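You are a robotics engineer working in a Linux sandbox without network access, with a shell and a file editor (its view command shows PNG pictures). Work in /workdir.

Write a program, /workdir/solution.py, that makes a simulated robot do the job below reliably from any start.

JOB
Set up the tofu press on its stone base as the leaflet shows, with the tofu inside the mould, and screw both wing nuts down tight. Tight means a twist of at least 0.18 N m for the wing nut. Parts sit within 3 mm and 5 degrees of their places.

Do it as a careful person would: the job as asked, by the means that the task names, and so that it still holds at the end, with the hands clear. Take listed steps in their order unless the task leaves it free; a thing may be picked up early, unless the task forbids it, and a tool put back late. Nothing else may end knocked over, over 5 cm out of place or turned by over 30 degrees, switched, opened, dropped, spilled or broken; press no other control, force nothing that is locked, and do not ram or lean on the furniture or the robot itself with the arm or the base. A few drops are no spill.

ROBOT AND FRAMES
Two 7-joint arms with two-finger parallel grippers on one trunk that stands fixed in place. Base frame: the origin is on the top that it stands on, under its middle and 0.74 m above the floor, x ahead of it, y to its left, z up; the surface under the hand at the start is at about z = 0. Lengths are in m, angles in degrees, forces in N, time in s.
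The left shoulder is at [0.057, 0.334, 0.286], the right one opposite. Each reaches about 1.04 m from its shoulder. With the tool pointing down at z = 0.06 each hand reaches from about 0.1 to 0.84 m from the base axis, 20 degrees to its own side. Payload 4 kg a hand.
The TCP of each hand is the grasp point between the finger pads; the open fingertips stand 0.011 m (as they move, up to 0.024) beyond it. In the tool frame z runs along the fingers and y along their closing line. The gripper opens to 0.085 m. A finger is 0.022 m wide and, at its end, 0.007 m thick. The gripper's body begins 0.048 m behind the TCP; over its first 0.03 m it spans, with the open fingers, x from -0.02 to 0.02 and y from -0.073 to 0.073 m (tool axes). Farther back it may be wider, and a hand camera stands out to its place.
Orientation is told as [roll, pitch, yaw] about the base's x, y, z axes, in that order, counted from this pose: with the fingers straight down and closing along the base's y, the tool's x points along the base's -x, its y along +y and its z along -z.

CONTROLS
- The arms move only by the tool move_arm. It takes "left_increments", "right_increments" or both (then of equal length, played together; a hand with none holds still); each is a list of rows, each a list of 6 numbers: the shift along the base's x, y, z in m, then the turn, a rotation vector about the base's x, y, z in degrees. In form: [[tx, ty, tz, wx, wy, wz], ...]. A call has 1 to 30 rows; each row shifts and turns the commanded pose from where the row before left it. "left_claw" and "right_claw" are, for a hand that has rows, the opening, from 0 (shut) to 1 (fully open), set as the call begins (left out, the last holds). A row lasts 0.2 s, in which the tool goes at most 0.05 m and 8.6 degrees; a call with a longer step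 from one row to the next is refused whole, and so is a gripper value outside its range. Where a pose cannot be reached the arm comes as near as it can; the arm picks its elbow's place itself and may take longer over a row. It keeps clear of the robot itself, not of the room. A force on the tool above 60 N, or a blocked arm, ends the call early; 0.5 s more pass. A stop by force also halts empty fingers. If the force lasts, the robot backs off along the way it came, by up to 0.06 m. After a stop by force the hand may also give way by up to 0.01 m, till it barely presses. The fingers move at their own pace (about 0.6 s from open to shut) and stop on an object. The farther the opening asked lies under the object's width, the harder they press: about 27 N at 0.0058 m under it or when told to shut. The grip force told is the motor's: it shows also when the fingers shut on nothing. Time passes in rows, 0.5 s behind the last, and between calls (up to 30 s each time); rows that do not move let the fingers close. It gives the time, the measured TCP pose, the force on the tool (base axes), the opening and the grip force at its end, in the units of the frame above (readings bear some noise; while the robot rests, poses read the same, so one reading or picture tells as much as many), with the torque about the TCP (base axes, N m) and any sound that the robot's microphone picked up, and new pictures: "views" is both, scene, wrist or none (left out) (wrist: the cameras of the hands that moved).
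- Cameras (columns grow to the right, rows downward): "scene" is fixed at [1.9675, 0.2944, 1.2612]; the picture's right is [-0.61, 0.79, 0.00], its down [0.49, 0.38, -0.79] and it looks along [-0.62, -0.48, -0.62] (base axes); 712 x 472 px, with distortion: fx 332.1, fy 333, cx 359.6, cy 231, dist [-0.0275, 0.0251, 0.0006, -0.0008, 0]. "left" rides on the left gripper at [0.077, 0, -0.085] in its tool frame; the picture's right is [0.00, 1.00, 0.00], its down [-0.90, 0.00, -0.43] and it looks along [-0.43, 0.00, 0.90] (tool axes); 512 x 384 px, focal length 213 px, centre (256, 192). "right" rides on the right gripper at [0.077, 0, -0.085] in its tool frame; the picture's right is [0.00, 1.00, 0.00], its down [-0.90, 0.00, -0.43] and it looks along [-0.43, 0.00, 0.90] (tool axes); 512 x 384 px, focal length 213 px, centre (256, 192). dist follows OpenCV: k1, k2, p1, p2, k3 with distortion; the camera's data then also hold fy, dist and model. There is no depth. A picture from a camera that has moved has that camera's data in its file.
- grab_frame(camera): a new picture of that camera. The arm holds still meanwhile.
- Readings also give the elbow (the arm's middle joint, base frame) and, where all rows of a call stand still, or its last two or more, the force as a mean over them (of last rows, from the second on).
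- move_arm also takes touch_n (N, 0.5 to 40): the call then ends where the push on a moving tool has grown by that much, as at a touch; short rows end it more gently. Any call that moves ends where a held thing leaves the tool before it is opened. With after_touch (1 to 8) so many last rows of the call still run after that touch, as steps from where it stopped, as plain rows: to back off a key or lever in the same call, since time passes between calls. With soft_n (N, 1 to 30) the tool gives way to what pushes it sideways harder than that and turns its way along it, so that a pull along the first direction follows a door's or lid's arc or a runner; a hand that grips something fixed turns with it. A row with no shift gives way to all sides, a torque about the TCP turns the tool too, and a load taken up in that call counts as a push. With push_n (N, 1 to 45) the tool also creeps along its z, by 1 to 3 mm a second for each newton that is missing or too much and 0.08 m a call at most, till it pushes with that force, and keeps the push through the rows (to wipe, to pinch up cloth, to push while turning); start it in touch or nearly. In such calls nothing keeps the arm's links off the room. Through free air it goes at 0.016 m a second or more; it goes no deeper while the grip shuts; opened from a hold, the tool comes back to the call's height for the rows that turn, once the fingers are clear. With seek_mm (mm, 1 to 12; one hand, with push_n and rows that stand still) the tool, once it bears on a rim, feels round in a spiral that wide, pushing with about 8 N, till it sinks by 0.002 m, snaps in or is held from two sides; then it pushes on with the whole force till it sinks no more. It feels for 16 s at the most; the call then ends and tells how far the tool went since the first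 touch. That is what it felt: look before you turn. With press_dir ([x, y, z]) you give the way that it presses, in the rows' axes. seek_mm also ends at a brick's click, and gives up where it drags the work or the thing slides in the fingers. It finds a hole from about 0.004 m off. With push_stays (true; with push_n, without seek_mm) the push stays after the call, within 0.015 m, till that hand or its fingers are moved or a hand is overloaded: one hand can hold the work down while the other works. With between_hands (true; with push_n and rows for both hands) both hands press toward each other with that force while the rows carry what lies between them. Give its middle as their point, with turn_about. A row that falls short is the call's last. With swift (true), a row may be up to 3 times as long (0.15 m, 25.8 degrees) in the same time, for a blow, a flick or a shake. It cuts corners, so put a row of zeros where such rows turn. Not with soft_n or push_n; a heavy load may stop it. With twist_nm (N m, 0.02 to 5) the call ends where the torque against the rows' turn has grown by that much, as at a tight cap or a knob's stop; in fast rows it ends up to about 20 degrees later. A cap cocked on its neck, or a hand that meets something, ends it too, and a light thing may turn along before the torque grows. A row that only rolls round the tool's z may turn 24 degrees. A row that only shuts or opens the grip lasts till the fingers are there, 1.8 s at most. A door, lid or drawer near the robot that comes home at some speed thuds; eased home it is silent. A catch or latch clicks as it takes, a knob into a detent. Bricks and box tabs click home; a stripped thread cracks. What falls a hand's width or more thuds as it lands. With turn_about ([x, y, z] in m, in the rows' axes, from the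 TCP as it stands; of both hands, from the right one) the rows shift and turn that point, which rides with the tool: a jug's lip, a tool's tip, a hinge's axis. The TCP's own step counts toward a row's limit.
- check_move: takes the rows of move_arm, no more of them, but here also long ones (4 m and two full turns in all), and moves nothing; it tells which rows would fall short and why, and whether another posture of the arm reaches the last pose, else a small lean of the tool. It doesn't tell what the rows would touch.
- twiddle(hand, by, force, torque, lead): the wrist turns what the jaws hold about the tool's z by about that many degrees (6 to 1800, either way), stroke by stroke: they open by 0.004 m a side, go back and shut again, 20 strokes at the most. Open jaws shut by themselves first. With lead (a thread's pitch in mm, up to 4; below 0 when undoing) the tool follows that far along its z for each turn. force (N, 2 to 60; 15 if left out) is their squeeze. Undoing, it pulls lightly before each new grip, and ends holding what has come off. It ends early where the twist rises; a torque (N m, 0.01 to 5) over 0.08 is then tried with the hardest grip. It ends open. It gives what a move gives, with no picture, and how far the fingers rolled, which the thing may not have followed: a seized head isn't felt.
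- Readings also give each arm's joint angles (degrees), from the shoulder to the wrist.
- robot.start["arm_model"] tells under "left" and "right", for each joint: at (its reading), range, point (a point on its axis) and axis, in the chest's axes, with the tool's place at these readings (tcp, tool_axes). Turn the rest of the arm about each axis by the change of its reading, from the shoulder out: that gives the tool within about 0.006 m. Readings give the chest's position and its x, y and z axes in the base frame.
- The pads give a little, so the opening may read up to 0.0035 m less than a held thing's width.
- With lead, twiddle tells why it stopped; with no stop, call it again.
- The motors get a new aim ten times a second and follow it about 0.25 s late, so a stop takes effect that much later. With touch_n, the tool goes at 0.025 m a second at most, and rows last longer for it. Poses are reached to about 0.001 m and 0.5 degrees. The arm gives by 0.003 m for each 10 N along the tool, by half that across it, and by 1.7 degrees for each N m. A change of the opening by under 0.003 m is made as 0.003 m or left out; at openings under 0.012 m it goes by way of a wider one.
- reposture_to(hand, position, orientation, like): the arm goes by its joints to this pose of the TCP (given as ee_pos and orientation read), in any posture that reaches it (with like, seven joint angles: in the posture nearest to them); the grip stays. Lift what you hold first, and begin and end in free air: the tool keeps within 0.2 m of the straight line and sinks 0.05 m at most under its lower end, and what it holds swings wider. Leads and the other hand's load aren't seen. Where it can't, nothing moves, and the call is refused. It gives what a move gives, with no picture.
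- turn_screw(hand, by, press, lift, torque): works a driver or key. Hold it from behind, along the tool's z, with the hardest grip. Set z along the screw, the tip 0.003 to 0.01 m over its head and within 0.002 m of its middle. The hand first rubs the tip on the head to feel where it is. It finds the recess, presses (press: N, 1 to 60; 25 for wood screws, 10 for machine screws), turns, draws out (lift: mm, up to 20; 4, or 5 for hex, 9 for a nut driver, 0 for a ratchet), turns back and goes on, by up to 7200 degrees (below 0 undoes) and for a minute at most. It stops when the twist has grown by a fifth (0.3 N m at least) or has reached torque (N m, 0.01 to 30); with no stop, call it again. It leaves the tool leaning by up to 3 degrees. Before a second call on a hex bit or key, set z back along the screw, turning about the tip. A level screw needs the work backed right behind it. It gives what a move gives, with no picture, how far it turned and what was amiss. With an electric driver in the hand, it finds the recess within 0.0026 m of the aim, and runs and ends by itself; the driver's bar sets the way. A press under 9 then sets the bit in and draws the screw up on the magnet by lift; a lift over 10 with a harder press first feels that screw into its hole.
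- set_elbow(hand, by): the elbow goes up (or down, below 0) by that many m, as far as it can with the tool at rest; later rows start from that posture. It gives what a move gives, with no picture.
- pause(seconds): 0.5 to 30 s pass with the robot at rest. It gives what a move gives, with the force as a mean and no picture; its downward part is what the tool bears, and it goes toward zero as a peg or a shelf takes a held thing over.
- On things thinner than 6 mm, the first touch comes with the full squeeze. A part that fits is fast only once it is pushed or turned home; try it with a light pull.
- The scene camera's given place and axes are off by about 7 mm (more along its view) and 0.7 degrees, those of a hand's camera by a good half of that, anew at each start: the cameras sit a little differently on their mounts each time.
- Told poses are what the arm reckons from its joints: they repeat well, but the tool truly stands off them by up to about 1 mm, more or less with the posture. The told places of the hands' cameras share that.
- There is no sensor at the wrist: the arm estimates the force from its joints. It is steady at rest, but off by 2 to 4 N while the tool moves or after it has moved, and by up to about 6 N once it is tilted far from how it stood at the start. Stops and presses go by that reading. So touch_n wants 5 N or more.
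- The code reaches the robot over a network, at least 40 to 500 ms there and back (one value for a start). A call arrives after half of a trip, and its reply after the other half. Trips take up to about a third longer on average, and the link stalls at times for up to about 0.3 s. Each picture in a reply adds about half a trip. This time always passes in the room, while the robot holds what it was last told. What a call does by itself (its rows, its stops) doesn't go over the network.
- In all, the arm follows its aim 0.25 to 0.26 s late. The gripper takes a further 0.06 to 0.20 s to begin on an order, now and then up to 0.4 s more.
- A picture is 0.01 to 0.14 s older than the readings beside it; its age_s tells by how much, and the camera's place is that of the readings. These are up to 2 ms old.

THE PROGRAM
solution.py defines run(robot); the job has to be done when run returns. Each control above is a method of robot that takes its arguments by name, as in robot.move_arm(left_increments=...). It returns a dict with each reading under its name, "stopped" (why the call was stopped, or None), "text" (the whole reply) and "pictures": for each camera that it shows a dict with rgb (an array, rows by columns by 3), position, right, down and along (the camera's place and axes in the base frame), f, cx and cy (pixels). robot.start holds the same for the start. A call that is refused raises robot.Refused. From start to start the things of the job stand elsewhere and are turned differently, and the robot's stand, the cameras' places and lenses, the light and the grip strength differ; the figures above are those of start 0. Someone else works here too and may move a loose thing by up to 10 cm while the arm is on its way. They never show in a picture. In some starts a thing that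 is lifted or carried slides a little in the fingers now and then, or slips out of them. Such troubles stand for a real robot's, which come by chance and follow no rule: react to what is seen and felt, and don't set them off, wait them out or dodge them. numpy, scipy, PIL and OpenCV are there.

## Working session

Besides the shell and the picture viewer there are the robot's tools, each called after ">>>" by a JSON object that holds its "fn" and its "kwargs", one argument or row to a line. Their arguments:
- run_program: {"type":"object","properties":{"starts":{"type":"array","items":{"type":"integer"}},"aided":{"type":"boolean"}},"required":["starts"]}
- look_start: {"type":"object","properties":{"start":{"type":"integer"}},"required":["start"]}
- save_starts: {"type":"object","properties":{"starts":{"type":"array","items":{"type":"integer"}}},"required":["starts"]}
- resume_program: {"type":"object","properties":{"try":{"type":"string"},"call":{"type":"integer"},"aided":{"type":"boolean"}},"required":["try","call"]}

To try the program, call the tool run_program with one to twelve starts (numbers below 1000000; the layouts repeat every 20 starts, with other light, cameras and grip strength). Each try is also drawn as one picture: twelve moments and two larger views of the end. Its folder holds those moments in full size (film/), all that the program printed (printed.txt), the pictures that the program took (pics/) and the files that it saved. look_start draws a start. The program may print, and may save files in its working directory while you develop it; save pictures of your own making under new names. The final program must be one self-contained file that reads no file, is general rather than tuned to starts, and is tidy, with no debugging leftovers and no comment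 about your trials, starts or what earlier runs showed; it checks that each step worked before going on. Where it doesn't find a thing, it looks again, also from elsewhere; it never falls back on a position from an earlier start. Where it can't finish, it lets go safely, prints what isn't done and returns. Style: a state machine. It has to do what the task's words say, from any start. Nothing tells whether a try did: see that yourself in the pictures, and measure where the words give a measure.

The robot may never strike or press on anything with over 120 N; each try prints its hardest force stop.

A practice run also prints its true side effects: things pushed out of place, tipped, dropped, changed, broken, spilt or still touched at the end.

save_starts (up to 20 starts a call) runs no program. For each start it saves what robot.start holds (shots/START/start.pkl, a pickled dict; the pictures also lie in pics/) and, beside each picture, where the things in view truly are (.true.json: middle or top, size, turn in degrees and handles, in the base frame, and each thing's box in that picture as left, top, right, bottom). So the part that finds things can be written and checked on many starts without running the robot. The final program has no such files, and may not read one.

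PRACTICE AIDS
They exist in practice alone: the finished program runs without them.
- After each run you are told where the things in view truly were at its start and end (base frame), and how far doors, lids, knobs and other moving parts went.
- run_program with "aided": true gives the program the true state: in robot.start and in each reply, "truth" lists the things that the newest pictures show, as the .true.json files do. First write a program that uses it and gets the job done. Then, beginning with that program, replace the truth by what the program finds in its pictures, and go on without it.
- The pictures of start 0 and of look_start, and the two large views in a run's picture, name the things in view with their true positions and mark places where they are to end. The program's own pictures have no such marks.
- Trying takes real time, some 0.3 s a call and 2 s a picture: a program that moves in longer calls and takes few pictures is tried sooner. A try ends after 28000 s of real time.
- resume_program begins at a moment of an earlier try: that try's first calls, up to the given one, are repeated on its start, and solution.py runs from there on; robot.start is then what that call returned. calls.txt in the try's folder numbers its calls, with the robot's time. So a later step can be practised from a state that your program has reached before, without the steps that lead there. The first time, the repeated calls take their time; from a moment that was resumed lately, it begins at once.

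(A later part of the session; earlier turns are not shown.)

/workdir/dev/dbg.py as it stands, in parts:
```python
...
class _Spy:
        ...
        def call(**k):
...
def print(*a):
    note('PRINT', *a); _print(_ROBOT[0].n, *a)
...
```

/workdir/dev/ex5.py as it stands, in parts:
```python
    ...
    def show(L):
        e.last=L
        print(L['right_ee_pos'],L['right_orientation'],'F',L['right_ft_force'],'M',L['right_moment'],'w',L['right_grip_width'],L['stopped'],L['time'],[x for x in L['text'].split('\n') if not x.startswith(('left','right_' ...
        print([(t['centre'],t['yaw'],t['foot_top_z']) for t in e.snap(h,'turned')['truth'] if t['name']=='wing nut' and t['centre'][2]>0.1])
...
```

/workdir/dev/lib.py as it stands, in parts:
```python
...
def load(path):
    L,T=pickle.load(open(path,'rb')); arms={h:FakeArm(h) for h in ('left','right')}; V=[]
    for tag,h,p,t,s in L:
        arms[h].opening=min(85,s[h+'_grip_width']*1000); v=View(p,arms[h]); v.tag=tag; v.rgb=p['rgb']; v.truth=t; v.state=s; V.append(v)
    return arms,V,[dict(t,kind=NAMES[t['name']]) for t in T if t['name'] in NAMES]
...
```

View /workdir/v/s.png

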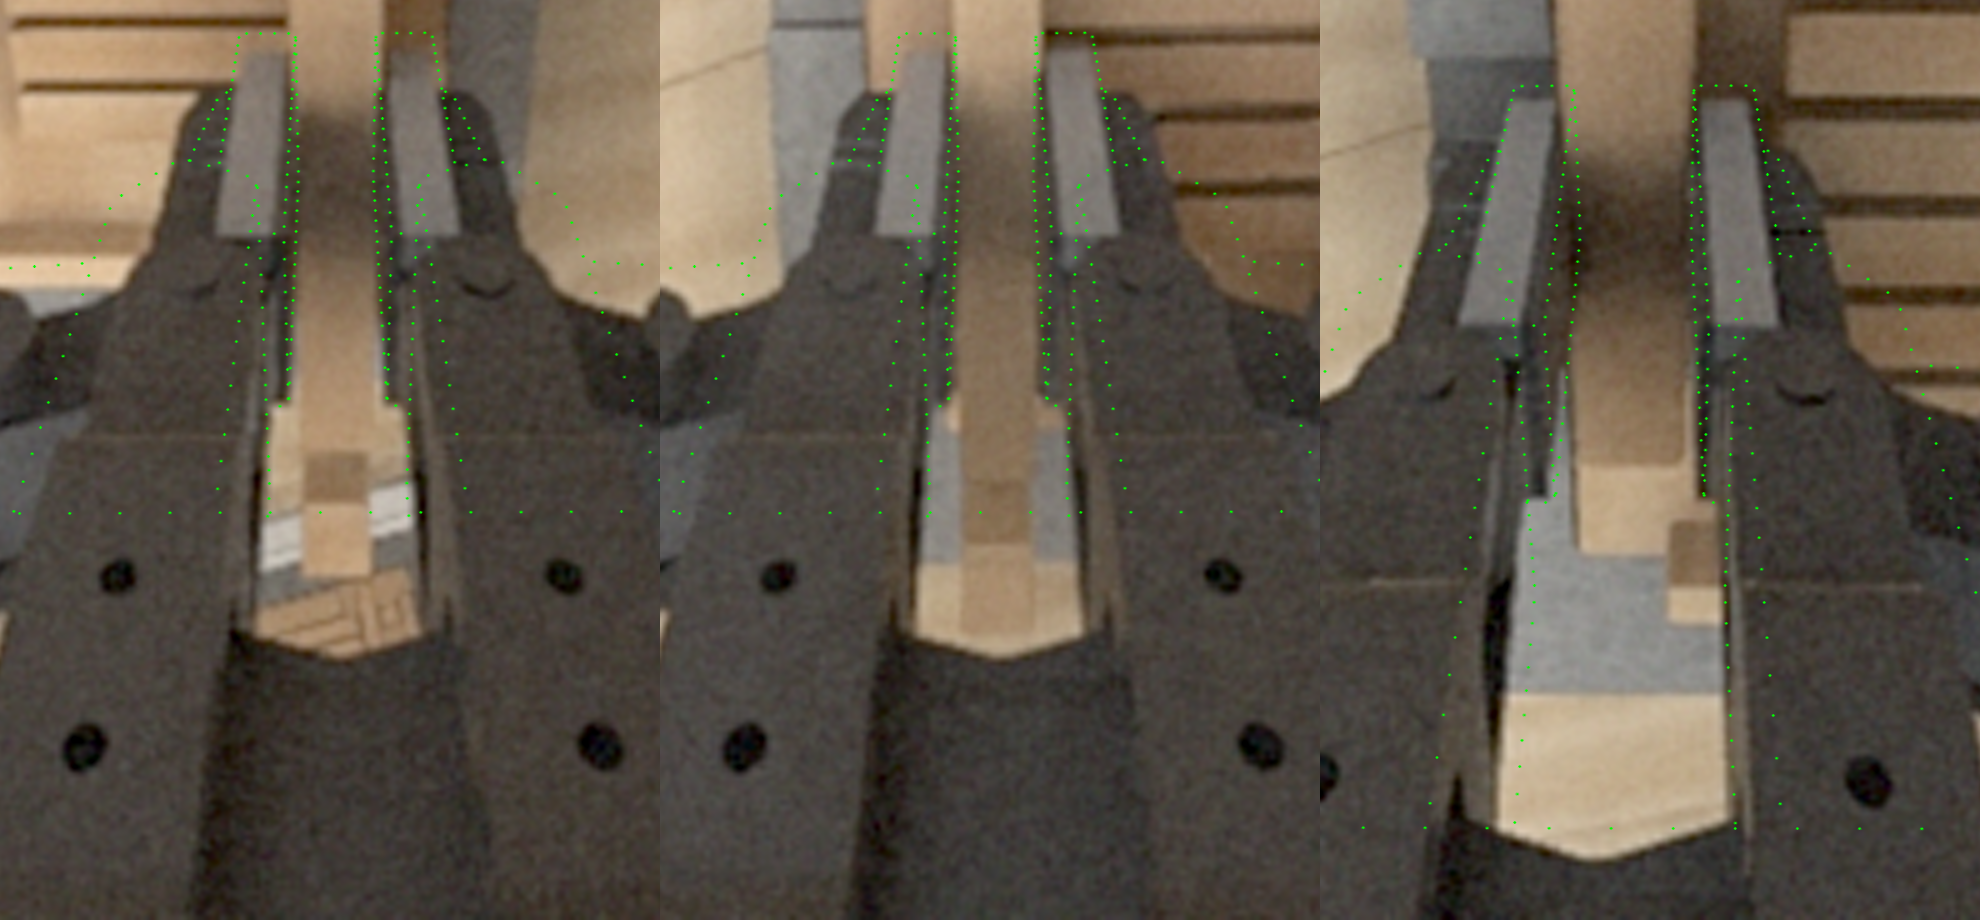

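```bash
cd /workdir
python - <<'EOF'
import json,glob,collections
K={'stone press base','drain board','block of tofu','pressing board','round pressure block','press crossbar','long mould board','short mould board','wing nut','mould board tray','tofu tray','tofu press leaflet'}
for s in range(20):
    seen={}
    for f in glob.glob(f'shots/{s}/pics/*.true.json'):
        d=json.load(open(f)); d=d if isinstance(d,list) else d.get('things',d)
        for t in d: seen[t['name']]=t
    print(s,[ (n[:5],t['centre'][:2],t['yaw']) for n,t in seen.items() if 'tray' in n],[(n,t.get('centre'),t.get('size',t.get('top_z'))) for n,t in seen.items() if n not in K])
EOF
```

```text
0 [('mould', [0.474, 0.365], 90.0), ('tofu ', [0.478, -0.216], 88.0)] []
1 [('mould', [0.525, 0.315], 90.0), ('tofu ', [0.542, -0.272], 93.0)] []
2 [('mould', [0.475, 0.365], 90.0), ('tofu ', [0.499, -0.259], 91.0)] []
3 [('mould', [0.525, 0.315], 90.0), ('tofu ', [0.526, -0.281], 87.0)] []
4 [('tofu ', [0.49, -0.321], 92.0), ('mould', [0.475, 0.265], 90.0)] []
5 [('mould', [0.525, 0.315], 90.0), ('tofu ', [0.525, -0.275], 102.0)] []
6 [('mould', [0.475, 0.265], 90.0), ('tofu ', [0.49, -0.323], 95.0)] []
7 [('mould', [0.525, 0.315], 90.0), ('tofu ', [0.538, -0.284], 94.0)] []
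8 [('tofu ', [0.537, -0.348], 88.0), ('mould', [0.525, 0.215], 90.0)] [('patchwork cloth', [0.321, 0.483, 0.024], 0.07)]
9 [('mould', [0.475, 0.315], 90.0), ('tofu ', [0.494, -0.284], 91.0)] []
10 [('tofu ', [0.529, -0.267], 89.0), ('mould', [0.525, 0.315], 90.0)] []
11 [('mould', [0.475, 0.365], 90.0), ('tofu ', [0.504, -0.218], 90.0)] []
12 [('tofu ', [0.53, -0.323], 92.0), ('mould', [0.525, 0.265], 90.0)] []
13 [('mould', [0.525, 0.365], 90.0), ('tofu ', [0.525, -0.225], 90.0)] [('patchwork cloth', [0.321, 0.633, 0.024], 0.07)]
14 [('mould', [0.525, 0.215], 90.0), ('tofu ', [0.544, -0.365], 89.0)] [('patchwork cloth', [0.32, 0.483, 0.024], 0.07)]
15 [('tofu ', [0.484, -0.323], 95.0), ('mould', [0.475, 0.271], 89.0)] []
16 [('mould', [0.475, 0.315], 90.0), ('tofu ', [0.487, -0.271], 91.0)] []
17 [('tofu ', [0.531, -0.285], 91.0), ('mould', [0.525, 0.315], 90.0)] []
18 [('mould', [0.525, 0.315], 90.0), ('tofu ', [0.548, -0.285], 91.0)] [('patchwork cloth', [0.321, 0.583, 0.024], 0.07)]
19 [('mould', [0.525, 0.315], 90.0), ('tofu ', [0.544, -0.286], 88.0)] []
```

```bash
cd /workdir && python - <<'EOF'
import cv2,numpy as np,glob
ims=[cv2.imread(glob.glob(f'shots/{s}/pics/*scene.png')[0]) for s in range(12)]
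ims=[cv2.resize(i[130:330,170:520],None,fx=1.45,fy=1.45,interpolation=cv2.INTER_CUBIC) for i in ims]
cv2.imwrite('v/s.png',np.vstack([np.hstack(ims[i:i+4]) for i in (0,4,8)]))
EOF
```

```text
(no output)
```

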